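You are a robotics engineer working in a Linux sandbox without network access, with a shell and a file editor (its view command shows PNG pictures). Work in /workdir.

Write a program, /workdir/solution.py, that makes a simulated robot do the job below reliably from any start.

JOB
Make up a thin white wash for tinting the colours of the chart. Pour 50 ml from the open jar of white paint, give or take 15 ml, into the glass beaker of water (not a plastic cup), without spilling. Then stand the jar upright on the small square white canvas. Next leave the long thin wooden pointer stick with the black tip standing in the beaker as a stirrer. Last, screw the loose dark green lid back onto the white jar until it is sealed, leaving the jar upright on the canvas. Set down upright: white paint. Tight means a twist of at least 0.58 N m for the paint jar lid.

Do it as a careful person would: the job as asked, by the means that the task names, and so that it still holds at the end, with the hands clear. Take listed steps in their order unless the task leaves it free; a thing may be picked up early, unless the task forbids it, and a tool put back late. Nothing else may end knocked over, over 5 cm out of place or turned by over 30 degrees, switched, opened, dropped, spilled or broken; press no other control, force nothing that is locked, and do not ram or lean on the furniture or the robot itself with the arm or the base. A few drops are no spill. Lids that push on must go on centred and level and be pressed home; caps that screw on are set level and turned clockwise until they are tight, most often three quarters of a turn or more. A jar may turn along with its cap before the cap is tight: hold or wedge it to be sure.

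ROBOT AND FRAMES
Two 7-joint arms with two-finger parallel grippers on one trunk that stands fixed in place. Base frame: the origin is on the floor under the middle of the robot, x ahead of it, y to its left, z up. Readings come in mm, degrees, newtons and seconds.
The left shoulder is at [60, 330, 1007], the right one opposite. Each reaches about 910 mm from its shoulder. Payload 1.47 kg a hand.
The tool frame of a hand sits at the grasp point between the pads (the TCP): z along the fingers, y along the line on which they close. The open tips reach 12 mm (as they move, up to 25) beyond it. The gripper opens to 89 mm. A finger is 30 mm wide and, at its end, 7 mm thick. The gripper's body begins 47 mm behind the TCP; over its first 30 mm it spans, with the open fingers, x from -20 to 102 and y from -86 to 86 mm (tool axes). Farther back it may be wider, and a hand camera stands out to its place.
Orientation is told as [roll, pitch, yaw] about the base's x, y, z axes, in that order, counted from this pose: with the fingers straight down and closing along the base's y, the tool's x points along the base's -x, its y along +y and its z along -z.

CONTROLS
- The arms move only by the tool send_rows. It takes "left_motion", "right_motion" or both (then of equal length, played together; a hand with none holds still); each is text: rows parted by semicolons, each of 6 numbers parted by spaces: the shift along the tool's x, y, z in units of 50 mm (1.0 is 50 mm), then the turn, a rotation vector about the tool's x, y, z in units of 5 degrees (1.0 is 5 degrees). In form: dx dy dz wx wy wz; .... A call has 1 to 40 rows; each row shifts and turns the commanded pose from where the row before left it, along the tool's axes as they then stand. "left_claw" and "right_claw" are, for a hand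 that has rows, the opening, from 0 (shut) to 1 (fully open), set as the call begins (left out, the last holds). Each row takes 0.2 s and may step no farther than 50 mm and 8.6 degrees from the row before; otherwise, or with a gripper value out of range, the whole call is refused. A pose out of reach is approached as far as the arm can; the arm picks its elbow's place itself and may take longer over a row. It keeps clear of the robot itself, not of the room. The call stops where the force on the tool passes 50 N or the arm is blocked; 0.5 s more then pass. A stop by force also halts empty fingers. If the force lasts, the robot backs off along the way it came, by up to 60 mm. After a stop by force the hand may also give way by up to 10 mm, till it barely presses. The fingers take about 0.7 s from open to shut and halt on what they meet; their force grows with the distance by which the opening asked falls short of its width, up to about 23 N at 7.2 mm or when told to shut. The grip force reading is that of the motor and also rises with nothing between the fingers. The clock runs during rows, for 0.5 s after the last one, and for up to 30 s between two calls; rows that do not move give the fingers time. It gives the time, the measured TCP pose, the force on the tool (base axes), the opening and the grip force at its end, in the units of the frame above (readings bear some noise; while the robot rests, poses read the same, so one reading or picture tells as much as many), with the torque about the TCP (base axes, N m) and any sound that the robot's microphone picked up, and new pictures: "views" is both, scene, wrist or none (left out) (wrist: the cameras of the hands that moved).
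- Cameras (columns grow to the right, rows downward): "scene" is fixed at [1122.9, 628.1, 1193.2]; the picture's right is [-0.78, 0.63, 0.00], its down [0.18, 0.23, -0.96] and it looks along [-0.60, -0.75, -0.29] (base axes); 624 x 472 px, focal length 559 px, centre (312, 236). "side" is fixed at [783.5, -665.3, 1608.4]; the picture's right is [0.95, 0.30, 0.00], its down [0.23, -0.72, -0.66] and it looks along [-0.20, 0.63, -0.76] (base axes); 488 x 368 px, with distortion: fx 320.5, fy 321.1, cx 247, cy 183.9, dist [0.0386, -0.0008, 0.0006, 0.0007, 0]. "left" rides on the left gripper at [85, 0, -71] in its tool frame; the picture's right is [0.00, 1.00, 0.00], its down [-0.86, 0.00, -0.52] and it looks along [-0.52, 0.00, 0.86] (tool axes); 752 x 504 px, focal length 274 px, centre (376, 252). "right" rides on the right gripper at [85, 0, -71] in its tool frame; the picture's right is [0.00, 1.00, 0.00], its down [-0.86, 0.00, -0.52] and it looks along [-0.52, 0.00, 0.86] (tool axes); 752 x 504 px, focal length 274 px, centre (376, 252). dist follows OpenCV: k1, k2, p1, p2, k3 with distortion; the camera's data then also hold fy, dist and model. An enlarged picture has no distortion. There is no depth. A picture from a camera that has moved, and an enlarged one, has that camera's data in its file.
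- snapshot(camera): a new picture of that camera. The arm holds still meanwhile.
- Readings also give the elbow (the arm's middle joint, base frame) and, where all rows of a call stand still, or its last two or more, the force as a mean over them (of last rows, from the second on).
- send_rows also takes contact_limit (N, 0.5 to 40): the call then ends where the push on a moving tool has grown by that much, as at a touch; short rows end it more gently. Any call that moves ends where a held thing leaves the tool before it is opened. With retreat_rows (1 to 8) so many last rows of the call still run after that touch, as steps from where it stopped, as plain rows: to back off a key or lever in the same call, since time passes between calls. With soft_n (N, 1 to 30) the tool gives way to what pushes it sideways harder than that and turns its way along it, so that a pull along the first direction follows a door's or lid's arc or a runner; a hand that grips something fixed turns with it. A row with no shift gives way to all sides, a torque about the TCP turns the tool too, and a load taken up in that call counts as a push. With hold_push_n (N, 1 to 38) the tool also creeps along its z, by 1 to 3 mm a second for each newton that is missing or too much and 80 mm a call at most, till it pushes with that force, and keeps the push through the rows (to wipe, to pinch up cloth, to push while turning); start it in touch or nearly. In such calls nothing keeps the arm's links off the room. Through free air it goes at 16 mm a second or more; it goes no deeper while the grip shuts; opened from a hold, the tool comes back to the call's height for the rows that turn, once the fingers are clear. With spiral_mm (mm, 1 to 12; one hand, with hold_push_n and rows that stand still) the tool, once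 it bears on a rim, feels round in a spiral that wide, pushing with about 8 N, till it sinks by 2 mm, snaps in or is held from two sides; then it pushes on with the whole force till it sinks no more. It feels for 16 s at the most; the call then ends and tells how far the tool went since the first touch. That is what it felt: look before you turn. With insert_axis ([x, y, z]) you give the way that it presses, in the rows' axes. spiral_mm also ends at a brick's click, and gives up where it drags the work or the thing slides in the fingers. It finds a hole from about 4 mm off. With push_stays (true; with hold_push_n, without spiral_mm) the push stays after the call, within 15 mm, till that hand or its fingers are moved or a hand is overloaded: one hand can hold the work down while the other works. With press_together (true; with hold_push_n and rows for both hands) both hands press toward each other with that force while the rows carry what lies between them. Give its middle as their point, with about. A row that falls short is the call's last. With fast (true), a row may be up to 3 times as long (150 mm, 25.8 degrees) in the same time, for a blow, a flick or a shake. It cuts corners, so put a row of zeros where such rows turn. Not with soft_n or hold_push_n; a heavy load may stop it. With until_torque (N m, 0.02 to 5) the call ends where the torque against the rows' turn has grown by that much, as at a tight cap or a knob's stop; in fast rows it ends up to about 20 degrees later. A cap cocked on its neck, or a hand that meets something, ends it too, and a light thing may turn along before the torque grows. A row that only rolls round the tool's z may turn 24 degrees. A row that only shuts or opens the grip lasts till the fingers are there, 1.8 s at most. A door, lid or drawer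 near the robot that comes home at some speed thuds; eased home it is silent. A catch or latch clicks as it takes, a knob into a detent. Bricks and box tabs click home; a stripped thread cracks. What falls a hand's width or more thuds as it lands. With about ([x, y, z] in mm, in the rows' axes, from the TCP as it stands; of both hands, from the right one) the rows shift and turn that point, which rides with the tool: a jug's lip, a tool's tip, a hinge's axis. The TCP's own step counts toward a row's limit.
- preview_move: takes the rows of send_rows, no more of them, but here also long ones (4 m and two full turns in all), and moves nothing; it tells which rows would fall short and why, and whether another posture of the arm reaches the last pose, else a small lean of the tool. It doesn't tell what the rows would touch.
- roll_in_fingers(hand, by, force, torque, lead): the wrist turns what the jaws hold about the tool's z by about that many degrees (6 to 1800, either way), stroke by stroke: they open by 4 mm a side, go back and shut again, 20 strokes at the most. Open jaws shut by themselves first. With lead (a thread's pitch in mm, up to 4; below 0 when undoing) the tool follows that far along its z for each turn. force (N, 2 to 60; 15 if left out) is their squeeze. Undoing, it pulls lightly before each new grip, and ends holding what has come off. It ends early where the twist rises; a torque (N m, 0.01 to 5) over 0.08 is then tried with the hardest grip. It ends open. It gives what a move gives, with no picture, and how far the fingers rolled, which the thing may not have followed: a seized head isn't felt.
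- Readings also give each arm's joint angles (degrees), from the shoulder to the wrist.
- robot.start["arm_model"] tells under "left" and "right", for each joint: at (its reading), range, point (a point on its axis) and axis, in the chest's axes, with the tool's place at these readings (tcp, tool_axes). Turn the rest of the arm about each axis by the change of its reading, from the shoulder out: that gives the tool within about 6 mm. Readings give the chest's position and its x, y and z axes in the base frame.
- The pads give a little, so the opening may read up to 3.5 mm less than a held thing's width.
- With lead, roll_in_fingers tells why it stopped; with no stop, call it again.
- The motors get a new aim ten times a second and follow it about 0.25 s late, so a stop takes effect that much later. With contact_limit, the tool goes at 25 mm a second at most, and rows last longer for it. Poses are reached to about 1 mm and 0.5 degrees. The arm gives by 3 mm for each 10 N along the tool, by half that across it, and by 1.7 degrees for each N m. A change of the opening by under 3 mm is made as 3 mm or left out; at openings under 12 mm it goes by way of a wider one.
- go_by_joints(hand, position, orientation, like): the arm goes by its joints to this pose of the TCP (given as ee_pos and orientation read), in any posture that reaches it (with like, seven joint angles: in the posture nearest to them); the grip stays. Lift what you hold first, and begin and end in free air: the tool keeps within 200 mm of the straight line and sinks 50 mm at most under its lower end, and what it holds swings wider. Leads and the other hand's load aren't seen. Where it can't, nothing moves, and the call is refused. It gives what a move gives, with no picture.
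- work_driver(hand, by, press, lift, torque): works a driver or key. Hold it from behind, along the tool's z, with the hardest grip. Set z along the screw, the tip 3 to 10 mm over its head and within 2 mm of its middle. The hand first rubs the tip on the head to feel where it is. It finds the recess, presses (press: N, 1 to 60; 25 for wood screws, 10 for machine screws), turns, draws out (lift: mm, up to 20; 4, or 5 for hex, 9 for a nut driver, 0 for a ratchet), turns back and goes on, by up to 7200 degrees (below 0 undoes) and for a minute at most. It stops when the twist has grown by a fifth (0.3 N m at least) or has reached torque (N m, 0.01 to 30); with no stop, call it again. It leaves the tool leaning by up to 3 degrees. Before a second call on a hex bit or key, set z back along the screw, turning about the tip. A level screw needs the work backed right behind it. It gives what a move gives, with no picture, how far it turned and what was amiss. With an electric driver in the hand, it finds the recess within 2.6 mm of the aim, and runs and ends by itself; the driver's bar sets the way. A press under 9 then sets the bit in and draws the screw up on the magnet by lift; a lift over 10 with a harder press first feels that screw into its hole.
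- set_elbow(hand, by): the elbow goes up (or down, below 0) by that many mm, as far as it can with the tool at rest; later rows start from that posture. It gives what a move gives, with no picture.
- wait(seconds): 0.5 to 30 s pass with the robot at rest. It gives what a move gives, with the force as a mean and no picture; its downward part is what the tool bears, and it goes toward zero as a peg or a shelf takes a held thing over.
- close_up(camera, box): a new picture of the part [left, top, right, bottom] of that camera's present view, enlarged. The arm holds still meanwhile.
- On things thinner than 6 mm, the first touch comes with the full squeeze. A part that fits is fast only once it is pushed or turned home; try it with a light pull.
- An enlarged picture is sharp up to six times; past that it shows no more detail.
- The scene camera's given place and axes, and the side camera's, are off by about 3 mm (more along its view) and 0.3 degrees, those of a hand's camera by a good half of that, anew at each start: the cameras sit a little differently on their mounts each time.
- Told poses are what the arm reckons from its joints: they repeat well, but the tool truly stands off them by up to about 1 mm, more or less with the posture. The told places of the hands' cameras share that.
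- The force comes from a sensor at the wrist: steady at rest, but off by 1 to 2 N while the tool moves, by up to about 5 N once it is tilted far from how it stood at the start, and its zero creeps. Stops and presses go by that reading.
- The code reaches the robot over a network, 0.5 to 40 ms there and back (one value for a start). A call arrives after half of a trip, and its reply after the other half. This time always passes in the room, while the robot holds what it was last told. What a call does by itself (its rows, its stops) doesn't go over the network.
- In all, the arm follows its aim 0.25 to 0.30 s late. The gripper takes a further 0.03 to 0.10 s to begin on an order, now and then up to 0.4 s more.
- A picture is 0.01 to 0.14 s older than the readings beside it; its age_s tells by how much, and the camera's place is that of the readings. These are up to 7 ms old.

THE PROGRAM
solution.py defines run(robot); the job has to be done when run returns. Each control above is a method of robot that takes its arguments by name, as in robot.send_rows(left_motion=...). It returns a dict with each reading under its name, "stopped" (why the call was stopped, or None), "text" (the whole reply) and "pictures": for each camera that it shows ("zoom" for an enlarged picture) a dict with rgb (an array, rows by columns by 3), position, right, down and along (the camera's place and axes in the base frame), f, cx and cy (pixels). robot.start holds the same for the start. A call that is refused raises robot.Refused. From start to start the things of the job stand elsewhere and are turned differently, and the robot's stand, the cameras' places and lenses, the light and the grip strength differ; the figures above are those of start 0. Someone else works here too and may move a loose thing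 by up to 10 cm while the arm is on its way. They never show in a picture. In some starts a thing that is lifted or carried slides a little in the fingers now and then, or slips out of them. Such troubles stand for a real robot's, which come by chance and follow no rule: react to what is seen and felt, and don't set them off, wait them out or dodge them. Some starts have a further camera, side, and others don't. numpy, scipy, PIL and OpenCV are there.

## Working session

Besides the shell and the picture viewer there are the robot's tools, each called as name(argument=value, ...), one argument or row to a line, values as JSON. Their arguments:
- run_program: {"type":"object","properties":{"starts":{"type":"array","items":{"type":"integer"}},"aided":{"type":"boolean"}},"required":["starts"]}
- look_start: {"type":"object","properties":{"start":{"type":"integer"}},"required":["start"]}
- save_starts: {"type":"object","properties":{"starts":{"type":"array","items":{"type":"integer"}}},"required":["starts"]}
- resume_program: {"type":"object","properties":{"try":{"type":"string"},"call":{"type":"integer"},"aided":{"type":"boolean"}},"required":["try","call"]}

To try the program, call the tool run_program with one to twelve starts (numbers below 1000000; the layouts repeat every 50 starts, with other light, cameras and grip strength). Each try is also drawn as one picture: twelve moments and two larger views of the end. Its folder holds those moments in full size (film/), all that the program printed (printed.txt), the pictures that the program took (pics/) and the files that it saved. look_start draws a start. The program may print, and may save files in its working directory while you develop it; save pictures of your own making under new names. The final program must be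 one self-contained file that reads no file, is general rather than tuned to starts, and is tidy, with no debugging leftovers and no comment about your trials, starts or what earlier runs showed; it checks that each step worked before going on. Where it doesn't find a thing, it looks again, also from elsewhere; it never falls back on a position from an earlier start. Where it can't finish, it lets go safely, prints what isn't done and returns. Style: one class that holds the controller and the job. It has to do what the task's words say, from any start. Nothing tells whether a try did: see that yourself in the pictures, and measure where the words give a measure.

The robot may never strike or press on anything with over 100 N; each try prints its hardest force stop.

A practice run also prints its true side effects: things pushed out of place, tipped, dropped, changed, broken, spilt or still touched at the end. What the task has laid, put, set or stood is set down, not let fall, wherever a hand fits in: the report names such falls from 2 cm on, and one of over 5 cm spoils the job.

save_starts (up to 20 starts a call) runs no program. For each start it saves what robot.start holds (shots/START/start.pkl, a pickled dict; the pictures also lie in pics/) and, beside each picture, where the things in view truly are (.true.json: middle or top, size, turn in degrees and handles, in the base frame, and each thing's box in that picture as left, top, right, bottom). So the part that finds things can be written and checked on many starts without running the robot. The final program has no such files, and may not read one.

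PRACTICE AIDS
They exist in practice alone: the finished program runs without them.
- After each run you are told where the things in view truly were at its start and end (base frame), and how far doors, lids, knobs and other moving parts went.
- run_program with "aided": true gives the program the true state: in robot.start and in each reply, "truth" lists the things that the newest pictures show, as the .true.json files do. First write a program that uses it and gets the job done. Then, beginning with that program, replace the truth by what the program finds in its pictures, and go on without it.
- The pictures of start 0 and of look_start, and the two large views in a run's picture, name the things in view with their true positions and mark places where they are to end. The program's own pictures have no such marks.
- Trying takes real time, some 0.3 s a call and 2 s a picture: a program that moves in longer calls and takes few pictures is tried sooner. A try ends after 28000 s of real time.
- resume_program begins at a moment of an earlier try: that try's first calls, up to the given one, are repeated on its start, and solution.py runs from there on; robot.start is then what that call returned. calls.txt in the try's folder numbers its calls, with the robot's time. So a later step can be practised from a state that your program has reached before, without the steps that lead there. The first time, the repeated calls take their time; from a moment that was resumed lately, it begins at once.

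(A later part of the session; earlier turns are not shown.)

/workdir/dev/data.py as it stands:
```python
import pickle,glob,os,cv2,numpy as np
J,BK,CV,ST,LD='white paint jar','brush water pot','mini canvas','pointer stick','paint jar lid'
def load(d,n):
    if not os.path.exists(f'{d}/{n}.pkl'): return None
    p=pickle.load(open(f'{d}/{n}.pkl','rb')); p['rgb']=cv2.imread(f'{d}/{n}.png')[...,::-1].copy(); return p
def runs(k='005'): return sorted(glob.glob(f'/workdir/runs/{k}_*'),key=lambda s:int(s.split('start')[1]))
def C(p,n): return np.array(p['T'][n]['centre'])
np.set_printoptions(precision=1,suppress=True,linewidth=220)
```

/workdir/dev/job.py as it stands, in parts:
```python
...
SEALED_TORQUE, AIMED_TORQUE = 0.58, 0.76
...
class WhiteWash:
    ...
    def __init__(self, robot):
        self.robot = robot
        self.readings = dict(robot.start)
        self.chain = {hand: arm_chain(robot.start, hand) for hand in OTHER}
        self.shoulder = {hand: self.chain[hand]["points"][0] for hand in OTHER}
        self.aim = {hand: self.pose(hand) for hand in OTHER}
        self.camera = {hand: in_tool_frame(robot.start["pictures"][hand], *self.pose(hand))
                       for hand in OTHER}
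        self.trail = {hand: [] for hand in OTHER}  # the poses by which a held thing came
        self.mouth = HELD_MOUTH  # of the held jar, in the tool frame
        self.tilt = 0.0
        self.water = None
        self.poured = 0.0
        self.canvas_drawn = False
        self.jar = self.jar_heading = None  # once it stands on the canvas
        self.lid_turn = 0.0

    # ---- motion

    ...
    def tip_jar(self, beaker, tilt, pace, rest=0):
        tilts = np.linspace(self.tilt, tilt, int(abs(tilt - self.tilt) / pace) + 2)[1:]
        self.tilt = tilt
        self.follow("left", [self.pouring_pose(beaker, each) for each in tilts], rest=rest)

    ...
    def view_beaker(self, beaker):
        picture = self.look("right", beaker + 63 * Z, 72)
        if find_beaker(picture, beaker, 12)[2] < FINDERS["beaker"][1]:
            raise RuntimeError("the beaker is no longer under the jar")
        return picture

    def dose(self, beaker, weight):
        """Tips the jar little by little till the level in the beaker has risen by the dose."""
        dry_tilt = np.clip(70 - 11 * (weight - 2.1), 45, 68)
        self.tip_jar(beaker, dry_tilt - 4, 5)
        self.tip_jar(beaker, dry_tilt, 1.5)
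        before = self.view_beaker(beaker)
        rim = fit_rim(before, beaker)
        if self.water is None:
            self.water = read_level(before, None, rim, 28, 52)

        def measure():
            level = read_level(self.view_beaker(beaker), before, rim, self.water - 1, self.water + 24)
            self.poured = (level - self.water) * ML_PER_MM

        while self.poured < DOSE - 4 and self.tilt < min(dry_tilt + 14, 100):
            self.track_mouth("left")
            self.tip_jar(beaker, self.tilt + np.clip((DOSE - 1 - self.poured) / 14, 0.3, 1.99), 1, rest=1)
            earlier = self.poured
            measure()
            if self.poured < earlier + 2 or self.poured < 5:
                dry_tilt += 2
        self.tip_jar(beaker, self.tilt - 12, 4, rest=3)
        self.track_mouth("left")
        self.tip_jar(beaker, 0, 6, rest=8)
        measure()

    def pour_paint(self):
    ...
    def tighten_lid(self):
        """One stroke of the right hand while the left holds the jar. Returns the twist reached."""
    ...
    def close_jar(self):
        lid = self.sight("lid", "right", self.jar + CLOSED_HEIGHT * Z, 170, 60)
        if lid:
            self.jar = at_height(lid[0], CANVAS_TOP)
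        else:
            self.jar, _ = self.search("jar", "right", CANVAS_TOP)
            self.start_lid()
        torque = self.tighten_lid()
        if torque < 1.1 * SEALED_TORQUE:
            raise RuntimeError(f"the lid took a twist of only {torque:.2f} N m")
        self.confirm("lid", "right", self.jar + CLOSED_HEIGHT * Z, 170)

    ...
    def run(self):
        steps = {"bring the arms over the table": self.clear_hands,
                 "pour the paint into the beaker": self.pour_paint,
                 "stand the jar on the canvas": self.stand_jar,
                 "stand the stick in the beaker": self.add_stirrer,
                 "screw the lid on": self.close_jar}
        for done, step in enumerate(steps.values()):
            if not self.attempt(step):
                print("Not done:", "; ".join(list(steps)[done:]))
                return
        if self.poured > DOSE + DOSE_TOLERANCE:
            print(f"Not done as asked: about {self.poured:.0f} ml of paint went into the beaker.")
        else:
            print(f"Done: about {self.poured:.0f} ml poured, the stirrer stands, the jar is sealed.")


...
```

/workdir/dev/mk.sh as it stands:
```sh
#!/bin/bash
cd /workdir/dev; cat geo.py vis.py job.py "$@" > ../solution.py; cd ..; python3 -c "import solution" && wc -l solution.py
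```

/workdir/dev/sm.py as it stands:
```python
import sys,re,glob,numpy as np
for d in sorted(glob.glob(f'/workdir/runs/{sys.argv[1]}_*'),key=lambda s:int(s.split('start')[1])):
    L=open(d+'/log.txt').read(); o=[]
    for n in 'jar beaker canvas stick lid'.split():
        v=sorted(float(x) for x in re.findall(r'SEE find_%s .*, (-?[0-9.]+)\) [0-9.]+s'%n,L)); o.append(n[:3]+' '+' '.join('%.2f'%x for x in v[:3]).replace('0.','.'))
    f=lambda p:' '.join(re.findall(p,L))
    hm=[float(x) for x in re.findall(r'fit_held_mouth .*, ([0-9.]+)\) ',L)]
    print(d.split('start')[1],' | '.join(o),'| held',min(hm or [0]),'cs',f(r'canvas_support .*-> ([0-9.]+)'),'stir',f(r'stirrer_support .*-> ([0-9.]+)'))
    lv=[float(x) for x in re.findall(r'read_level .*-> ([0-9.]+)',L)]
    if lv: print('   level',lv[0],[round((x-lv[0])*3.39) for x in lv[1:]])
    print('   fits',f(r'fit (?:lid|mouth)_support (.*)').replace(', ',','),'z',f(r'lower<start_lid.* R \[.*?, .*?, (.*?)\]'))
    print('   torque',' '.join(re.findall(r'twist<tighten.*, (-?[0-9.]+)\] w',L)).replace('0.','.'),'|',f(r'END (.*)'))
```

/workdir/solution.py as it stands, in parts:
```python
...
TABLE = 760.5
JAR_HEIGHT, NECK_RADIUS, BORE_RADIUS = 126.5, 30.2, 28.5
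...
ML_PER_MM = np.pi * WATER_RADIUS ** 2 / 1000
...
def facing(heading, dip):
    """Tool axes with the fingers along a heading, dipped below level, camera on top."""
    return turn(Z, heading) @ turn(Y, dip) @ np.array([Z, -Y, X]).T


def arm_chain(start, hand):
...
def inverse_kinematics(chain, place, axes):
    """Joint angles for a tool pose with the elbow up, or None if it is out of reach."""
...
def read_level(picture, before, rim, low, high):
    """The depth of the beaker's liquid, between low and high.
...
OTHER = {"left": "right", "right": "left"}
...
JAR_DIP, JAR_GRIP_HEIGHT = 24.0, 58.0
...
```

```bash
cd /workdir; cp dev/job.py dev/job_before_final.py; python3 - <<'E'
p='dev/job.py'; s=open(p).read()
def rep(a,b):
    global s
    assert s.count(a)==1,(a,s.count(a)); s=s.replace(a,b)
rep('''        def measure():
            level = read_level(self.view_beaker(beaker), before, rim, self.water - 1, self.water + 24)
            self.poured = (level - self.water) * ML_PER_MM
''','''        def measure(at_least):
            low = self.water + max(at_least, 0) / ML_PER_MM - 1
            level = read_level(self.view_beaker(beaker), before, rim, low, self.water + 24)
            return (level - self.water) * ML_PER_MM
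''')
rep('''            earlier = self.poured
            measure()
''','''            earlier, self.poured = self.poured, measure(self.poured)
''')
rep('''        self.tip_jar(beaker, 0, 6, rest=8)
        measure()
''','''        self.tip_jar(beaker, 0, 6, rest=8)
        self.poured = measure(0)
''')
rep('''        self.lid_turn = 0.0

''','''        self.lid_turn = self.lid_torque = 0.0

''')
rep('''        torque = self.tighten_lid()
        if torque < 1.1 * SEALED_TORQUE:
            raise RuntimeError(f"the lid took a twist of only {torque:.2f} N m")
''','''        self.lid_torque = self.tighten_lid()
        if self.lid_torque < 1.1 * SEALED_TORQUE:
            raise RuntimeError(f"the lid took a twist of only {self.lid_torque:.2f} N m")
        if self.lid_turn < 180:
            raise RuntimeError(f"the lid jammed after only {self.lid_turn:.0f} degrees")
''')
rep('''            print(f"Done: about {self.poured:.0f} ml poured, the stirrer stands, the jar is sealed.")
''','''            print(f"Done: about {self.poured:.0f} ml poured, the stirrer stands, and the lid took "
                  f"{self.lid_torque:.2f} N m after {self.lid_turn:.0f} degrees.")
''')
open(p,'w').write(s)
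E
bash dev/mk.sh; python3 -m pyflakes solution.py 2>&1 | head; python3 - <<'E'
import ast,re
s=open('/workdir/solution.py').read(); t=ast.parse(s)
names=set()
for n in ast.walk(t):
    if isinstance(n,(ast.FunctionDef,ast.ClassDef)): names.add(n.name)
    if isinstance(n,ast.Name) and isinstance(n.ctx,ast.Store): names.add(n.id)
    if isinstance(n,ast.alias): names.add(n.asname or n.name)
print('used once:',[n for n in names if len(re.findall(r'\b'+n+r'\b',s))<2])
print('longest line',max(map(len,s.split('\n'))), 'open(' in s, 'imwrite' in s, 'truth' in s)
E
python3 dev/sm.py 009 2>&1 | grep -i -E "turn|END" | head -20; ls; ls runs | tail
```

```text
1068 solution.py
python3.13: No module named pyflakes
used once: ['__init__']
longest line 113 False False False
   torque -.39 .3 .48 .54 .62 .72 .85 .86 .27 | real 1507.27 turn 265.33
   torque -.43 .27 .43 .59 .64 .73 .81 .89 .22 | real 1581.12 turn 263.05
   torque -.28 .2 .53 .61 .72 .78 .88 .42 | real 2370.64 turn 263.72
   torque -.35 .15 .49 .56 .53 .66 .78 .95 .23 | real 1974.26 turn 260.57
   torque -.36 .15 .35 .55 .42 .53 .65 .76 .74 .82 .84 .5 | real 1533.57 turn 291.64
   torque -.39 .29 .43 .46 .7 .6 .79 .83 .47 | real 1707.78 turn 264.56
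   torque -.38 .27 .46 .48 .66 .8 .87 .31 | real 1602.9 turn 262.19
   torque -.43 .24 .45 .56 .59 .73 .75 .76 .8 .25 | real 1974.44 turn 266.29
   torque -.09 .33 .44 .55 .63 .72 .74 .89 .98 .45 | real 3186.01 turn 274.2
   torque -.44 .19 .48 .53 .62 .76 .82 .18 | real 1552.85 turn 260.82
dev
pics
runs
shots
solution.py
start0
v
009_start58
009_start59
009_start60
009_start63
009_start64
010_start60
011_start65
011_start66
011_start67
011_start68
```

run_program(
  starts=[20,21,22,23,24,25,26,27,28,29],
)

```text
start 20: the program ran to its end; ended at 244 s after 176 calls; force stops 0; side effects: none; picture: runs/012_start20/film.png
truly, at the start (base frame, mm): white paint jar middle [670.0, 0.0, 824.0], turned -90.0 degrees; brush water pot middle [736.0, 250.0, 809.0], turned 70.0 degrees; mini canvas middle [677.0, -256.0, 768.0], turned 54.0 degrees; pointer stick middle [606.0, 145.0, 765.0], turned 8.0 degrees; paint jar lid middle [540.0, -100.0, 771.0], turned -90.0 degrees; pencil middle [520.0, -330.0, 764.0], turned -84.0 degrees; masking tape strip middle [486.0, 75.0, 761.0], turned -90.0 degrees; masking tape strip middle [511.0, 75.0, 761.0], turned -90.0 degrees; eraser middle [565.0, -320.0, 766.0], turned -102.0 degrees; masking tape strip middle [536.0, 75.0, 761.0], turned -90.0 degrees; masking tape strip middle [561.0, 75.0, 761.0], turned -90.0 degrees; masking tape strip middle [586.0, 75.0, 761.0], turned -90.0 degrees
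truly, at the end (base frame, mm): white paint jar middle [673.0, -256.0, 839.0], turned -132.0 degrees; brush water pot middle [736.0, 250.0, 809.0], turned 70.0 degrees; mini canvas middle [677.0, -256.0, 768.0], turned 54.0 degrees; pointer stick middle [779.0, 248.0, 881.0], turned 171.0 degrees; paint jar lid middle [673.0, -256.0, 894.0], turned -90.0 degrees; pencil middle [520.0, -330.0, 764.0], turned -84.0 degrees; eraser middle [565.0, -320.0, 766.0], turned -102.0 degrees; taped chart of green mixes middle [584.0, 241.0, 761.0], turned -90.0 degrees; masking tape strip middle [486.0, 75.0, 761.0], turned -90.0 degrees; masking tape strip middle [511.0, 75.0, 761.0], turned -90.0 degrees; masking tape strip middle [536.0, 75.0, 761.0], turned -90.0 degrees; masking tape strip middle [561.0, 75.0, 761.0], turned -90.0 degrees; masking tape strip middle [586.0, 75.0, 761.0], turned -90.0 degrees; long tape strip middle [654.0, 130.0, 761.0], turned -90.0 degrees; masking tape strip middle [612.0, 75.0, 761.0], turned -90.0 degrees; masking tape strip middle [637.0, 75.0, 761.0], turned -90.0 degrees
truly, parts that move: ochre tube lid turns from 0 (shut) to 150 (open) degrees: -0 at the start, -0 to -0 on the way, -0 at the end; magenta tube lid turns from 0 (shut) to 150 (open) degrees: 0 at the start, 0 to 0 on the way, 0 at the end; lemon tube lid turns from 0 (shut) to 150 (open) degrees: -0 at the start, -0 to -0 on the way, -0 at the end; paint scale tare button slides from 0 (shut) to 2 (open) mm: -0 at the start, -0 to -0 on the way, -0 at the end
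Done: about 53 ml poured, the stirrer stands, and the lid took 0.82 N m after 265 degrees.

start 21: the program ran to its end; ended at 252 s after 182 calls; force stops 0; side effects: none; picture: runs/012_start21/film.png
truly, at the start (base frame, mm): white paint jar middle [670.0, 0.0, 824.0], turned -90.0 degrees; brush water pot middle [749.0, 301.0, 809.0], turned 58.0 degrees; mini canvas middle [658.0, -199.0, 768.0], turned 151.0 degrees; pointer stick middle [606.0, 144.0, 765.0], turned 8.0 degrees; paint jar lid middle [540.0, -100.0, 771.0], turned -90.0 degrees; masking tape strip middle [486.0, 75.0, 761.0], turned -90.0 degrees; masking tape strip middle [511.0, 75.0, 761.0], turned -90.0 degrees; masking tape strip middle [536.0, 75.0, 761.0], turned -90.0 degrees; masking tape strip middle [561.0, 75.0, 761.0], turned -90.0 degrees; masking tape strip middle [586.0, 75.0, 761.0], turned -90.0 degrees; pencil middle [520.0, -330.0, 764.0], turned -84.0 degrees; masking tape strip middle [612.0, 75.0, 761.0], turned -90.0 degrees; eraser middle [565.0, -320.0, 766.0], turned -102.0 degrees; long tape strip middle [653.0, 31.0, 761.0], turned -90.0 degrees; masking tape strip middle [637.0, 75.0, 761.0], turned -90.0 degrees
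truly, at the end (base frame, mm): white paint jar middle [659.0, -201.0, 839.0], turned -129.0 degrees; brush water pot middle [749.0, 301.0, 809.0], turned 58.0 degrees; mini canvas middle [658.0, -199.0, 768.0], turned 151.0 degrees; pointer stick middle [793.0, 305.0, 881.0], turned -178.0 degrees; paint jar lid middle [659.0, -201.0, 894.0], turned -96.0 degrees; pencil middle [520.0, -330.0, 764.0], turned -84.0 degrees; eraser middle [565.0, -320.0, 766.0], turned -102.0 degrees; taped chart of green mixes middle [584.0, 241.0, 761.0], turned -90.0 degrees; masking tape strip middle [486.0, 75.0, 761.0], turned -90.0 degrees; masking tape strip middle [511.0, 75.0, 761.0], turned -90.0 degrees; masking tape strip middle [536.0, 75.0, 761.0], turned -90.0 degrees; masking tape strip middle [561.0, 75.0, 761.0], turned -90.0 degrees; masking tape strip middle [586.0, 75.0, 761.0], turned -90.0 degrees; long tape strip middle [654.0, 130.0, 761.0], turned -90.0 degrees; masking tape strip middle [612.0, 75.0, 761.0], turned -90.0 degrees; masking tape strip middle [637.0, 75.0, 761.0], turned -90.0 degrees
truly, parts that move: ochre tube lid turns from 0 (shut) to 150 (open) degrees: -0 at the start, -0 to -0 on the way, -0 at the end; lemon tube lid turns from 0 (shut) to 150 (open) degrees: -0 at the start, -0 to -0 on the way, -0 at the end; magenta tube lid turns from 0 (shut) to 150 (open) degrees: 0 at the start, 0 to 0 on the way, 0 at the end; paint scale tare button slides from 0 (shut) to 2 (open) mm: -0 at the start, -0 to -0 on the way, -0 at the end
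Done: about 60 ml poured, the stirrer stands, and the lid took 0.86 N m after 264 degrees.

start 22: the program ran to its end; ended at 282 s after 191 calls; force stops 0; side effects: none; picture: runs/012_start22/film.png
truly, at the start (base frame, mm): white paint jar middle [720.0, -50.0, 824.0], turned -90.0 degrees; brush water pot middle [834.0, 322.0, 809.0], turned 134.0 degrees; mini canvas middle [704.0, -314.0, 768.0], turned -101.0 degrees; pointer stick middle [656.0, 94.0, 765.0], turned 8.0 degrees; paint jar lid middle [590.0, -150.0, 771.0], turned -90.0 degrees; masking tape strip middle [536.0, 25.0, 761.0], turned -90.0 degrees
truly, at the end (base frame, mm): white paint jar middle [705.0, -316.0, 839.0], turned -132.0 degrees; brush water pot middle [834.0, 322.0, 809.0], turned 134.0 degrees; mini canvas middle [704.0, -314.0, 768.0], turned -101.0 degrees; pointer stick middle [875.0, 335.0, 880.0], turned -165.0 degrees; paint jar lid middle [705.0, -316.0, 894.0], turned -81.0 degrees; pencil middle [570.0, -380.0, 764.0], turned -84.0 degrees; eraser middle [615.0, -370.0, 766.0], turned -102.0 degrees; taped chart of green mixes middle [634.0, 191.0, 761.0], turned -90.0 degrees; masking tape strip middle [536.0, 25.0, 761.0], turned -90.0 degrees; masking tape strip middle [561.0, 25.0, 761.0], turned -90.0 degrees; masking tape strip middle [586.0, 25.0, 761.0], turned -90.0 degrees; masking tape strip middle [611.0, 25.0, 761.0], turned -90.0 degrees; masking tape strip middle [636.0, 25.0, 761.0], turned -90.0 degrees; long tape strip middle [704.0, 80.0, 761.0], turned -90.0 degrees; masking tape strip middle [662.0, 25.0, 761.0], turned -90.0 degrees; masking tape strip middle [687.0, 25.0, 761.0], turned -90.0 degrees
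truly, parts that move: lemon tube lid turns from 0 (shut) to 150 (open) degrees: -0 at the start, -0 to -0 on the way, -0 at the end; ochre tube lid turns from 0 (shut) to 150 (open) degrees: -0 at the start, -0 to -0 on the way, -0 at the end; magenta tube lid turns from 0 (shut) to 150 (open) degrees: 0 at the start, 0 to 0 on the way, 0 at the end; paint scale tare button slides from 0 (shut) to 2 (open) mm: -0 at the start, -0 to -0 on the way, -0 at the end
Done: about 52 ml poured, the stirrer stands, and the lid took 0.77 N m after 263 degrees.

start 23: the program ran to its end; ended at 251 s after 182 calls; force stops 0; side effects: none; picture: runs/012_start23/film.png
truly, at the start (base frame, mm): white paint jar middle [670.0, -50.0, 824.0], turned -90.0 degrees; brush water pot middle [733.0, 230.0, 809.0], turned 41.0 degrees; mini canvas middle [647.0, -162.0, 768.0], turned -82.0 degrees; pointer stick middle [606.0, 95.0, 765.0], turned 8.0 degrees; masking tape strip middle [486.0, 25.0, 761.0], turned -90.0 degrees; masking tape strip middle [511.0, 25.0, 761.0], turned -90.0 degrees; masking tape strip middle [536.0, 25.0, 761.0], turned -90.0 degrees; taped chart of green mixes middle [584.0, 191.0, 761.0], turned -90.0 degrees; masking tape strip middle [561.0, 25.0, 761.0], turned -90.0 degrees; masking tape strip middle [586.0, 25.0, 761.0], turned -90.0 degrees; paint jar lid middle [540.0, -150.0, 771.0], turned -90.0 degrees; masking tape strip middle [612.0, 25.0, 761.0], turned -90.0 degrees
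truly, at the end (base frame, mm): white paint jar middle [664.0, -167.0, 839.0], turned -124.0 degrees; brush water pot middle [733.0, 230.0, 809.0], turned 41.0 degrees; mini canvas middle [651.0, -162.0, 768.0], turned -84.0 degrees; pointer stick middle [776.0, 219.0, 881.0], turned 168.0 degrees; paint jar lid middle [664.0, -167.0, 894.0], turned -96.0 degrees; pencil middle [520.0, -380.0, 764.0], turned -84.0 degrees; eraser middle [565.0, -370.0, 766.0], turned -102.0 degrees; taped chart of green mixes middle [584.0, 191.0, 761.0], turned -90.0 degrees; masking tape strip middle [486.0, 25.0, 761.0], turned -90.0 degrees; masking tape strip middle [511.0, 25.0, 761.0], turned -90.0 degrees; masking tape strip middle [536.0, 25.0, 761.0], turned -90.0 degrees; masking tape strip middle [561.0, 25.0, 761.0], turned -90.0 degrees; long tape strip middle [654.0, 80.0, 761.0], turned -90.0 degrees; masking tape strip middle [586.0, 25.0, 761.0], turned -90.0 degrees; masking tape strip middle [612.0, 25.0, 761.0], turned -90.0 degrees; masking tape strip middle [637.0, 25.0, 761.0], turned -90.0 degrees
truly, parts that move: ochre tube lid turns from 0 (shut) to 150 (open) degrees: -0 at the start, -0 to -0 on the way, -0 at the end; lemon tube lid turns from 0 (shut) to 150 (open) degrees: -0 at the start, -0 to -0 on the way, -0 at the end; magenta tube lid turns from 0 (shut) to 150 (open) degrees: 0 at the start, 0 to 0 on the way, 0 at the end; paint scale tare button slides from 0 (shut) to 2 (open) mm: -0 at the start, -0 to -0 on the way, -0 at the end
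Done: about 56 ml poured, the stirrer stands, and the lid took 0.78 N m after 263 degrees.

start 24: the program ran to its end; ended at 305 s after 207 calls; force stops 0; side effects: none; picture: runs/012_start24/film.png
truly, at the start (base frame, mm): white paint jar middle [670.0, -50.0, 824.0], turned -90.0 degrees; brush water pot middle [755.0, 229.0, 809.0], turned -54.0 degrees; mini canvas middle [748.0, -329.0, 768.0], turned 117.0 degrees; pointer stick middle [606.0, 94.0, 765.0], turned 8.0 degrees; masking tape strip middle [486.0, 25.0, 761.0], turned -90.0 degrees; masking tape strip middle [511.0, 25.0, 761.0], turned -90.0 degrees; masking tape strip middle [536.0, 25.0, 761.0], turned -90.0 degrees; masking tape strip middle [561.0, 25.0, 761.0], turned -90.0 degrees; paint jar lid middle [540.0, -150.0, 771.0], turned -90.0 degrees; taped chart of green mixes middle [584.0, 191.0, 761.0], turned -90.0 degrees; masking tape strip middle [586.0, 25.0, 761.0], turned -90.0 degrees; masking tape strip middle [612.0, 25.0, 761.0], turned -90.0 degrees; masking tape strip middle [637.0, 25.0, 761.0], turned -90.0 degrees; long tape strip middle [654.0, 80.0, 761.0], turned -90.0 degrees; long tape strip middle [654.0, 31.0, 761.0], turned -90.0 degrees
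truly, at the end (base frame, mm): white paint jar middle [729.0, -322.0, 839.0], turned -139.0 degrees; brush water pot middle [755.0, 229.0, 809.0], turned -54.0 degrees; mini canvas middle [721.0, -310.0, 768.0], turned 117.0 degrees; pointer stick middle [799.0, 228.0, 881.0], turned 180.0 degrees; pencil middle [520.0, -380.0, 764.0], turned -84.0 degrees; paint jar lid middle [729.0, -322.0, 894.0], turned -100.0 degrees; eraser middle [565.0, -370.0, 766.0], turned -102.0 degrees; taped chart of green mixes middle [584.0, 191.0, 761.0], turned -90.0 degrees; masking tape strip middle [486.0, 25.0, 761.0], turned -90.0 degrees; masking tape strip middle [511.0, 25.0, 761.0], turned -90.0 degrees; masking tape strip middle [536.0, 25.0, 761.0], turned -90.0 degrees; masking tape strip middle [561.0, 25.0, 761.0], turned -90.0 degrees; long tape strip middle [654.0, 80.0, 761.0], turned -90.0 degrees; masking tape strip middle [586.0, 25.0, 761.0], turned -90.0 degrees; masking tape strip middle [612.0, 25.0, 761.0], turned -90.0 degrees; masking tape strip middle [637.0, 25.0, 761.0], turned -90.0 degrees
truly, parts that move: ochre tube lid turns from 0 (shut) to 150 (open) degrees: -0 at the start, -0 to -0 on the way, -0 at the end; lemon tube lid turns from 0 (shut) to 150 (open) degrees: -0 at the start, -0 to -0 on the way, -0 at the end; magenta tube lid turns from 0 (shut) to 150 (open) degrees: 0 at the start, 0 to 0 on the way, 0 at the end; paint scale tare button slides from 0 (shut) to 2 (open) mm: -0 at the start, -0 to -0 on the way, -0 at the end; pouring medium pump slides from 0 (shut) to 13 (open) mm: -0 at the start, -0 to -0 on the way, -0 at the end
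Done: about 54 ml poured, the stirrer stands, and the lid took 0.82 N m after 273 degrees.

start 25: the program ran to its end; ended at 294 s after 205 calls; force stops 0; side effects: none; picture: runs/012_start25/film.png
truly, at the start (base frame, mm): white paint jar middle [620.0, -100.0, 824.0], turned -90.0 degrees; brush water pot middle [709.0, 132.0, 809.0], turned 172.0 degrees; mini canvas middle [660.0, -352.0, 768.0], turned 132.0 degrees; pointer stick middle [556.0, 45.0, 765.0], turned 8.0 degrees; masking tape strip middle [436.0, -25.0, 761.0], turned -90.0 degrees; masking tape strip middle [461.0, -25.0, 761.0], turned -90.0 degrees; masking tape strip middle [486.0, -25.0, 761.0], turned -90.0 degrees; taped chart of green mixes middle [534.0, 141.0, 761.0], turned -90.0 degrees; masking tape strip middle [511.0, -25.0, 761.0], turned -90.0 degrees; masking tape strip middle [536.0, -25.0, 761.0], turned -90.0 degrees; paint jar lid middle [490.0, -200.0, 771.0], turned -90.0 degrees; masking tape strip middle [562.0, -25.0, 761.0], turned -90.0 degrees; long tape strip middle [604.0, 30.0, 761.0], turned -90.0 degrees; masking tape strip middle [587.0, -25.0, 761.0], turned -90.0 degrees
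truly, at the end (base frame, mm): white paint jar middle [663.0, -353.0, 839.0], turned -136.0 degrees; brush water pot middle [709.0, 132.0, 809.0], turned 172.0 degrees; mini canvas middle [660.0, -352.0, 768.0], turned 132.0 degrees; pointer stick middle [757.0, 125.0, 882.0], turned 173.0 degrees; paint jar lid middle [663.0, -353.0, 894.0], turned -98.0 degrees; pencil middle [470.0, -430.0, 764.0], turned -84.0 degrees; eraser middle [515.0, -420.0, 766.0], turned -102.0 degrees; taped chart of green mixes middle [534.0, 141.0, 761.0], turned -90.0 degrees; long tape strip middle [604.0, 30.0, 761.0], turned -90.0 degrees; taped chart of red mixes middle [708.0, 142.0, 761.0], turned -90.0 degrees; masking tape strip middle [461.0, -25.0, 761.0], turned -90.0 degrees; masking tape strip middle [486.0, -25.0, 761.0], turned -90.0 degrees; masking tape strip middle [436.0, -25.0, 761.0], turned -90.0 degrees; masking tape strip middle [511.0, -25.0, 761.0], turned -90.0 degrees; masking tape strip middle [536.0, -25.0, 761.0], turned -90.0 degrees; masking tape strip middle [562.0, -25.0, 761.0], turned -90.0 degrees
truly, parts that move: ochre tube lid turns from 0 (shut) to 150 (open) degrees: -0 at the start, -0 to -0 on the way, -0 at the end; magenta tube lid turns from 0 (shut) to 150 (open) degrees: 0 at the start, 0 to 0 on the way, 0 at the end; lemon tube lid turns from 0 (shut) to 150 (open) degrees: -0 at the start, -0 to -0 on the way, -0 at the end; paint scale tare button slides from 0 (shut) to 2 (open) mm: -0 at the start, -0 to -0 on the way, -0 at the end; pouring medium pump slides from 0 (shut) to 13 (open) mm: -0 at the start, -0 to -0 on the way, -0 at the end
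Done: about 53 ml poured, the stirrer stands, and the lid took 0.84 N m after 266 degrees.

start 26: the program ran to its end; ended at 248 s after 173 calls; force stops 0; side effects: none; picture: runs/012_start26/film.png
truly, at the start (base frame, mm): white paint jar middle [620.0, 0.0, 824.0], turned -90.0 degrees; brush water pot middle [738.0, 238.0, 809.0], turned -20.0 degrees; mini canvas middle [658.0, -270.0, 768.0], turned -151.0 degrees; pointer stick middle [556.0, 145.0, 765.0], turned 8.0 degrees; taped chart of green mixes middle [534.0, 241.0, 761.0], turned -90.0 degrees; masking tape strip middle [436.0, 75.0, 761.0], turned -90.0 degrees; paint jar lid middle [490.0, -100.0, 771.0], turned -90.0 degrees; masking tape strip middle [461.0, 75.0, 761.0], turned -90.0 degrees; masking tape strip middle [486.0, 75.0, 761.0], turned -90.0 degrees; masking tape strip middle [511.0, 75.0, 761.0], turned -90.0 degrees; masking tape strip middle [536.0, 75.0, 761.0], turned -90.0 degrees; masking tape strip middle [562.0, 75.0, 761.0], turned -90.0 degrees; long tape strip middle [604.0, 130.0, 761.0], turned -90.0 degrees; masking tape strip middle [587.0, 75.0, 761.0], turned -90.0 degrees; long tape strip middle [604.0, 81.0, 761.0], turned -90.0 degrees; pencil middle [470.0, -330.0, 764.0], turned -84.0 degrees
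truly, at the end (base frame, mm): white paint jar middle [662.0, -274.0, 839.0], turned -127.0 degrees; brush water pot middle [738.0, 238.0, 809.0], turned -20.0 degrees; mini canvas middle [658.0, -270.0, 768.0], turned -151.0 degrees; pointer stick middle [785.0, 236.0, 883.0], turned 174.0 degrees; paint jar lid middle [662.0, -274.0, 894.0], turned -89.0 degrees; pencil middle [470.0, -330.0, 764.0], turned -84.0 degrees; eraser middle [515.0, -320.0, 766.0], turned -102.0 degrees; taped chart of green mixes middle [534.0, 241.0, 761.0], turned -90.0 degrees; masking tape strip middle [461.0, 75.0, 761.0], turned -90.0 degrees; masking tape strip middle [486.0, 75.0, 761.0], turned -90.0 degrees; long tape strip middle [604.0, 130.0, 761.0], turned -90.0 degrees; masking tape strip middle [436.0, 75.0, 761.0], turned -90.0 degrees; masking tape strip middle [511.0, 75.0, 761.0], turned -90.0 degrees; masking tape strip middle [536.0, 75.0, 761.0], turned -90.0 degrees; masking tape strip middle [562.0, 75.0, 761.0], turned -90.0 degrees; masking tape strip middle [587.0, 75.0, 761.0], turned -90.0 degrees
truly, parts that move: ochre tube lid turns from 0 (shut) to 150 (open) degrees: -0 at the start, -0 to -0 on the way, -0 at the end; magenta tube lid turns from 0 (shut) to 150 (open) degrees: 0 at the start, 0 to 0 on the way, 0 at the end; lemon tube lid turns from 0 (shut) to 150 (open) degrees: -0 at the start, -0 to -0 on the way, -0 at the end; paint scale tare button slides from 0 (shut) to 2 (open) mm: -0 at the start, -0 to -0 on the way, -0 at the end
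Done: about 53 ml poured, the stirrer stands, and the lid took 0.76 N m after 263 degrees.

start 27: the program ran to its end; ended at 286 s after 199 calls; force stops 0; side effects: none; picture: runs/012_start27/film.png
truly, at the start (base frame, mm): white paint jar middle [720.0, -50.0, 824.0], turned -90.0 degrees; brush water pot middle [810.0, 245.0, 809.0], turned -122.0 degrees; mini canvas middle [715.0, -325.0, 768.0], turned 26.0 degrees; pointer stick middle [656.0, 94.0, 765.0], turned 8.0 degrees; taped chart of green mixes middle [634.0, 191.0, 761.0], turned -90.0 degrees; masking tape strip middle [536.0, 25.0, 761.0], turned -90.0 degrees; masking tape strip middle [561.0, 25.0, 761.0], turned -90.0 degrees; paint jar lid middle [590.0, -150.0, 771.0], turned -90.0 degrees; masking tape strip middle [586.0, 25.0, 761.0], turned -90.0 degrees; masking tape strip middle [611.0, 25.0, 761.0], turned -90.0 degrees; masking tape strip middle [636.0, 25.0, 761.0], turned -90.0 degrees
truly, at the end (base frame, mm): white paint jar middle [713.0, -327.0, 839.0], turned -148.0 degrees; brush water pot middle [810.0, 245.0, 809.0], turned -122.0 degrees; mini canvas middle [715.0, -325.0, 768.0], turned 26.0 degrees; pointer stick middle [852.0, 242.0, 880.0], turned 179.0 degrees; paint jar lid middle [713.0, -327.0, 894.0], turned -100.0 degrees; pencil middle [570.0, -380.0, 764.0], turned -84.0 degrees; eraser middle [615.0, -370.0, 766.0], turned -102.0 degrees; taped chart of green mixes middle [634.0, 191.0, 761.0], turned -90.0 degrees; masking tape strip middle [536.0, 25.0, 761.0], turned -90.0 degrees; masking tape strip middle [561.0, 25.0, 761.0], turned -90.0 degrees; masking tape strip middle [586.0, 25.0, 761.0], turned -90.0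 degrees; masking tape strip middle [611.0, 25.0, 761.0], turned -90.0 degrees; masking tape strip middle [636.0, 25.0, 761.0], turned -90.0 degrees; long tape strip middle [704.0, 80.0, 761.0], turned -90.0 degrees; masking tape strip middle [662.0, 25.0, 761.0], turned -90.0 degrees; masking tape strip middle [687.0, 25.0, 761.0], turned -90.0 degrees
truly, parts that move: ochre tube lid turns from 0 (shut) to 150 (open) degrees: -0 at the start, -0 to -0 on the way, -0 at the end; lemon tube lid turns from 0 (shut) to 150 (open) degrees: -0 at the start, -0 to -0 on the way, -0 at the end; magenta tube lid turns from 0 (shut) to 150 (open) degrees: 0 at the start, 0 to 0 on the way, 0 at the end; paint scale tare button slides from 0 (shut) to 2 (open) mm: -0 at the start, -0 to -0 on the way, -0 at the end
Done: about 55 ml poured, the stirrer stands, and the lid took 0.91 N m after 278 degrees.

start 28: the program ran to its end; ended at 279 s after 197 calls; force stops 0; side effects: none; picture: runs/012_start28/film.png
truly, at the start (base frame, mm): white paint jar middle [670.0, -50.0, 824.0], turned -90.0 degrees; brush water pot middle [745.0, 201.0, 809.0], turned 22.0 degrees; mini canvas middle [725.0, -311.0, 768.0], turned -85.0 degrees; pointer stick middle [606.0, 94.0, 765.0], turned 8.0 degrees; paint jar lid middle [540.0, -150.0, 771.0], turned -90.0 degrees; masking tape strip middle [486.0, 25.0, 761.0], turned -90.0 degrees; masking tape strip middle [511.0, 25.0, 761.0], turned -90.0 degrees; masking tape strip middle [536.0, 25.0, 761.0], turned -90.0 degrees; taped chart of green mixes middle [584.0, 191.0, 761.0], turned -90.0 degrees; masking tape strip middle [561.0, 25.0, 761.0], turned -90.0 degrees; pencil middle [520.0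, -380.0, 764.0], turned -84.0 degrees; masking tape strip middle [586.0, 25.0, 761.0], turned -90.0 degrees; eraser middle [565.0, -370.0, 766.0], turned -102.0 degrees
truly, at the end (base frame, mm): white paint jar middle [728.0, -320.0, 839.0], turned -143.0 degrees; brush water pot middle [745.0, 201.0, 809.0], turned 22.0 degrees; mini canvas middle [725.0, -311.0, 768.0], turned -85.0 degrees; pointer stick middle [790.0, 197.0, 880.0], turned 173.0 degrees; pencil middle [520.0, -380.0, 764.0], turned -84.0 degrees; paint jar lid middle [728.0, -320.0, 894.0], turned -103.0 degrees; eraser middle [565.0, -370.0, 766.0], turned -102.0 degrees; taped chart of green mixes middle [584.0, 191.0, 761.0], turned -90.0 degrees; masking tape strip middle [486.0, 25.0, 761.0], turned -90.0 degrees; masking tape strip middle [511.0, 25.0, 761.0], turned -90.0 degrees; masking tape strip middle [536.0, 25.0, 761.0], turned -90.0 degrees; masking tape strip middle [561.0, 25.0, 761.0], turned -90.0 degrees; long tape strip middle [654.0, 80.0, 761.0], turned -90.0 degrees; masking tape strip middle [586.0, 25.0, 761.0], turned -90.0 degrees; masking tape strip middle [612.0, 25.0, 761.0], turned -90.0 degrees; masking tape strip middle [637.0, 25.0, 761.0], turned -90.0 degrees
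truly, parts that move: ochre tube lid turns from 0 (shut) to 150 (open) degrees: -0 at the start, -0 to -0 on the way, -0 at the end; magenta tube lid turns from 0 (shut) to 150 (open) degrees: 0 at the start, 0 to 0 on the way, 0 at the end; lemon tube lid turns from 0 (shut) to 150 (open) degrees: -0 at the start, -0 to -0 on the way, -0 at the end; paint scale tare button slides from 0 (shut) to 2 (open) mm: -0 at the start, -0 to -0 on the way, -0 at the end; pouring medium pump slides from 0 (shut) to 13 (open) mm: -0 at the start, -0 to -0 on the way, -0 at the end
Done: about 50 ml poured, the stirrer stands, and the lid took 0.81 N m after 272 degrees.

start 29: the program ran to its end; ended at 95 s after 84 calls; force stops 0; side effects: none; picture: runs/012_start29/film.png
truly, at the start (base frame, mm): white paint jar middle [720.0, -100.0, 824.0], turned -90.0 degrees; brush water pot middle [841.0, 172.0, 809.0], turned 88.0 degrees; mini canvas middle [704.0, -351.0, 768.0], turned -176.0 degrees; pointer stick middle [656.0, 44.0, 765.0], turned 8.0 degrees; masking tape strip middle [536.0, -25.0, 761.0], turned -90.0 degrees; masking tape strip middle [561.0, -25.0, 761.0], turned -90.0 degrees; masking tape strip middle [586.0, -25.0, 761.0], turned -90.0 degrees; paint jar lid middle [590.0, -200.0, 771.0], turned -90.0 degrees; taped chart of green mixes middle [634.0, 141.0, 761.0], turned -90.0 degrees; masking tape strip middle [611.0, -25.0, 761.0], turned -90.0 degrees; masking tape strip middle [636.0, -25.0, 761.0], turned -90.0 degrees
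truly, at the end (base frame, mm): white paint jar middle [720.0, -100.0, 824.0], turned -90.0 degrees; brush water pot middle [841.0, 172.0, 809.0], turned 88.0 degrees; mini canvas middle [704.0, -351.0, 768.0], turned -176.0 degrees; pointer stick middle [656.0, 44.0, 765.0], turned 8.0 degrees; pencil middle [570.0, -430.0, 764.0], turned -84.0 degrees; paint jar lid middle [590.0, -200.0, 771.0], turned -90.0 degrees; eraser middle [615.0, -420.0, 766.0], turned -102.0 degrees; taped chart of green mixes middle [634.0, 141.0, 761.0], turned -90.0 degrees; masking tape strip middle [536.0, -25.0, 761.0], turned -90.0 degrees; masking tape strip middle [561.0, -25.0, 761.0], turned -90.0 degrees; masking tape strip middle [586.0, -25.0, 761.0], turned -90.0 degrees; masking tape strip middle [611.0, -25.0, 761.0], turned -90.0 degrees
pour_paint: the left hand cannot reach [710. -98. 818.]
pour_paint: the left hand cannot reach [710. -98. 818.]
pour_paint: the left hand cannot reach [710. -99. 818.]
pour_paint: the left hand cannot reach [710. -98. 818.]
pour_paint: the left hand cannot reach [710. -99. 818.]
Not done: pour the paint into the beaker; stand the jar on the canvas; stand the stick in the beaker; screw the lid on
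```

View /workdir/runs/012_start29/film.png

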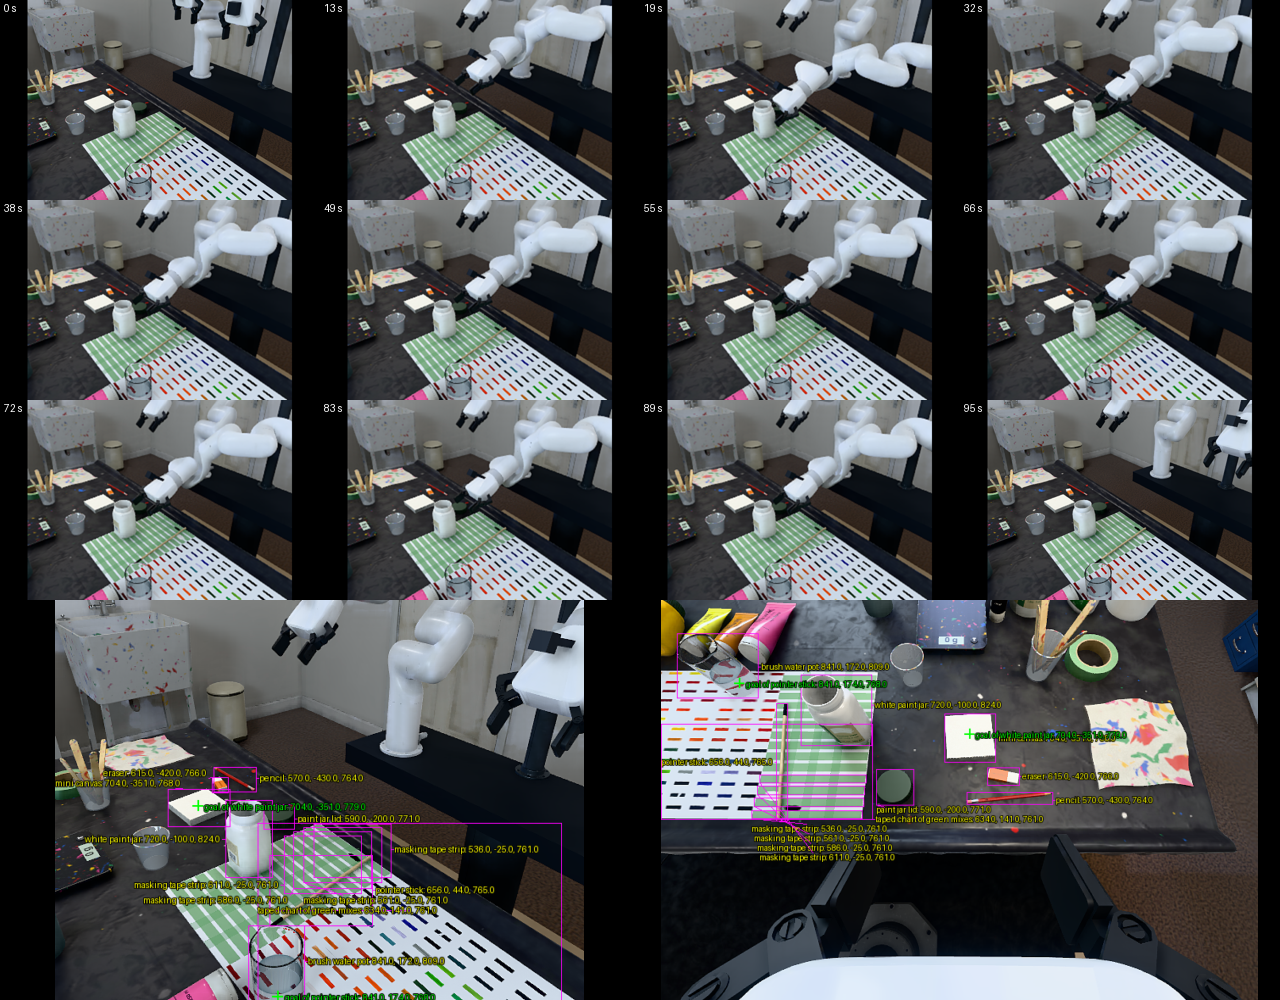

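```bash
cd /workdir; cp solution.py dev/final_v1.py; ls runs/012_start29 runs/012_start29/pics | head -50; cut -c1-220 runs/012_start29/calls.txt | head -24; cat dev/lvv.py; ls shots
```

```text
runs/012_start29:
calls.txt
film
film.png
pics
printed.txt
solution.py

runs/012_start29/pics:
000_left.json
000_left.png
000_right.json
000_right.png
000_scene.json
000_scene.png
000_side.json
000_side.png
006_zoom.json
006_zoom.png
007_zoom.json
007_zoom.png
008_zoom.json
008_zoom.png
009_zoom.json
009_zoom.png
012_zoom.json
012_zoom.png
014_zoom.json
014_zoom.png
025_zoom.json
025_zoom.png
026_zoom.json
026_zoom.png
027_zoom.json
027_zoom.png
028_zoom.json
028_zoom.png
030_zoom.json
030_zoom.png
033_zoom.json
033_zoom.png
044_zoom.json
044_zoom.png
045_zoom.json
045_zoom.png
046_zoom.json
046_zoom.png
047_zoom.json
047_zoom.png
049_zoom.json
1 0.8 s send_rows
2 4.8 s go_by_joints
3 5.6 s send_rows
4 9.0 s go_by_joints
5 9.0 s close_up
6 9.3 s close_up
7 9.5 s close_up
8 10.2 s close_up
9 13.5 s go_by_joints
10 13.5 s close_up
11 15.3 s send_rows
12 15.3 s close_up
13 16.5 s send_rows
14 18.0 s send_rows
15 18.9 s send_rows
16 19.7 s send_rows
17 21.0 s send_rows
18 22.7 s send_rows
19 25.6 s go_by_joints
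20 26.4 s send_rows
21 26.4 s close_up
22 26.6 s close_up
23 26.8 s close_up
24 27.2 s close_up
import sys; sys.path[:0]=['dev','.']
from data import *; from solution import *; import re
rows=[]
for d in runs(sys.argv[1]):
    if len(sys.argv)>2 and d.split('start')[1] not in sys.argv[2:]: continue
    ms=re.findall(r"read_level \('#(\d+)', .*?(\[.*?\])\) -> ([0-9.]+)",open(d+'/log.txt').read())
    col=[]
    for n,rim,lv in (ms[0],ms[-1]):
        p=load(d,'im%03d'%int(n)); rim=np.array(eval(rim)); im=p['rgb'][...,::-1].copy()
        for pts in (rim+circle(34.5,16),rim+(float(lv)-94)*Z+circle(32.85,16)):
            for u in project(p,pts): cv2.circle(im,tuple(np.round(u).astype(int)),1,(0,0,255),-1)
        c=project(p,rim-42*Z).astype(int); im=np.pad(im,((200,200),(200,200),(0,0)))[c[1]+10:c[1]+390,c[0]+50:c[0]+350].copy()
        cv2.putText(im,d.split('start')[1]+' '+lv,(4,14),0,.5,(0,255,255),1); col.append(im)
    rows.append(np.vstack(col))
cv2.imwrite('v/a.png',np.hstack(rows))
0
1
10
11
12
13
14
15
16
17
18
19
2
3
4
5
6
7
8
9
```

```bash
cd /workdir; cat dev/data.py dev/truth.py | head -60; cat > dev/reach2.py <<'E'
import sys,pickle,json,glob; sys.path[:0]=['.','dev']
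from solution import *
st=pickle.load(open('shots/0/start.pkl','rb'))
ch={h:arm_chain(st,h) for h in OTHER}
def jp(foot,h,dip=JAR_DIP):
    ax=facing(h,dip); return foot+JAR_HEIGHT*Z-ax@(facing(0,dip).T@[8,0,JAR_HEIGHT-JAR_GRIP_HEIGHT]),ax
if __name__=='__main__':
  for h in (0,-8,-15,-22):
    print('heading',h,'elbow angle')
    for y in (50,0,-50,-100,-150,-200):
        row=[]
        for x in (570,620,670,720,770,820):
            j=inverse_kinematics(ch['left'],*jp(np.array([x,y,TABLE]),h)); row.append('  -' if j is None else '%3d'%j[3])
        print('%5d'%y,*row)
E
python3 dev/reach2.py; python3 - <<'E'
import json,glob
for s in range(20):
    d={}
    for f in glob.glob(f'/workdir/shots/{s}/**/*.true.json',recursive=True):
        j=json.load(open(f))
        for t in (j if isinstance(j,list) else j.get('things',[])):
            d[t['name']]=t.get('centre') or t.get('middle')
    print(s,[d.get(k,[0,0])[:2] for k in('white paint jar','brush water pot','mini canvas')])
E
```

```text
import pickle,glob,os,cv2,numpy as np
J,BK,CV,ST,LD='white paint jar','brush water pot','mini canvas','pointer stick','paint jar lid'
def load(d,n):
    if not os.path.exists(f'{d}/{n}.pkl'): return None
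    p=pickle.load(open(f'{d}/{n}.pkl','rb')); p['rgb']=cv2.imread(f'{d}/{n}.png')[...,::-1].copy(); return p
def runs(k='005'): return sorted(glob.glob(f'/workdir/runs/{k}_*'),key=lambda s:int(s.split('start')[1]))
def C(p,n): return np.array(p['T'][n]['centre'])
np.set_printoptions(precision=1,suppress=True,linewidth=220)
import json,glob,pickle,sys
def truth(s):
    T={}
    for f in glob.glob(f'/workdir/shots/{s}/pics/*.true.json'):
        for t in json.load(open(f))['things']:
            if 'tape' in t['name']: continue
            T[t['name']]=t
    return T
if __name__=='__main__':
  import os
  for s in sorted(map(int,os.listdir('/workdir/shots'))):
    d=pickle.load(open(f'/workdir/shots/{s}/start.pkl','rb'))
    print(s,d['left_ee_pos'],d['right_ee_pos'],d['chest position'],list(d['pictures']),d['pictures']['scene']['position'],d['pictures']['left']['f'],d['pictures']['left']['rgb'].shape)
    for n,t in sorted(truth(s).items()): print('    ',n,t['centre'],t['size'],t['yaw'],t['foot_top_z'])
heading 0 elbow angle
   50 124 116 106  94  79  53
    0 113 105  94  81  60   -
  -50 100  91  79  60   -   -
 -100  84  73  54   -   -   -
 -150  60  32   -   -   -   -
 -200   -   -   -   -   -   -
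heading -8 elbow angle
   50 130 122 113 102  89  72
    0 122 113 104  92  78  52
  -50 111 102  92  79  57  53
 -100  97  88  76  55   -  43
 -150  80  68  45   -   -   -
 -200  52   -   -   -   -   -
heading -15 elbow angle
   50 134 126 117 106  94  79
    0 127 119 109  99  86  69
  -50 118 109 100  88  73  40
 -100 106  98  87  73  45  42
 -150  92  83  69  36  51   -
 -200  72  58   -   -  32   -
heading -22 elbow angle
   50 136 128 118 108  95  80
    0 130 122 112 102  89  73
  -50 122 114 105  94  80  62
 -100 113 105  95  83  67  39
 -150 101  92  81  66  45   -
 -200  86  75  59  53  33   -
0 [[720.0, -50.0], [811.0, 234.0], [720.0, -344.0]]
1 [[670.0, -50.0], [783.0, 220.0], [696.0, -358.0]]
2 [[670.0, 0.0], [738.0, 331.0], [705.0, -213.0]]
3 [[620.0, -50.0], [678.0, 354.0], [573.0, -256.0]]
4 [[670.0, -50.0], [767.0, 319.0], [724.0, -272.0]]
5 [[670.0, -50.0], [788.0, 240.0], [684.0, -240.0]]
6 [[670.0, 0.0], [793.0, 263.0], [669.0, -211.0]]
7 [[720.0, 0.0], [840.0, 279.0], [716.0, -226.0]]
8 [[620.0, 0.0], [682.0, 362.0], [620.0, -252.0]]
9 [[670.0, -50.0], [738.0, 325.0], [718.0, -326.0]]
10 [[670.0, -50.0], [758.0, 227.0], [686.0, -205.0]]
11 [[670.0, 0.0], [783.0, 308.0], [657.0, -173.0]]
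12 [[670.0, -50.0], [769.0, 260.0], [674.0, -242.0]]
13 [[670.0, -100.0], [772.0, 138.0], [741.0, -391.0]]
14 [[670.0, 0.0], [780.0, 278.0], [715.0, -286.0]]
15 [[670.0, -50.0], [760.0, 341.0], [663.0, -317.0]]
16 [[720.0, -50.0], [838.0, 371.0], [736.0, -308.0]]
17 [[720.0, -50.0], [818.0, 349.0], [737.0, -294.0]]
18 [[720.0, 0.0], [815.0, 275.0], [713.0, -291.0]]
19 [[670.0, -50.0], [752.0, 224.0], [699.0, -306.0]]
```

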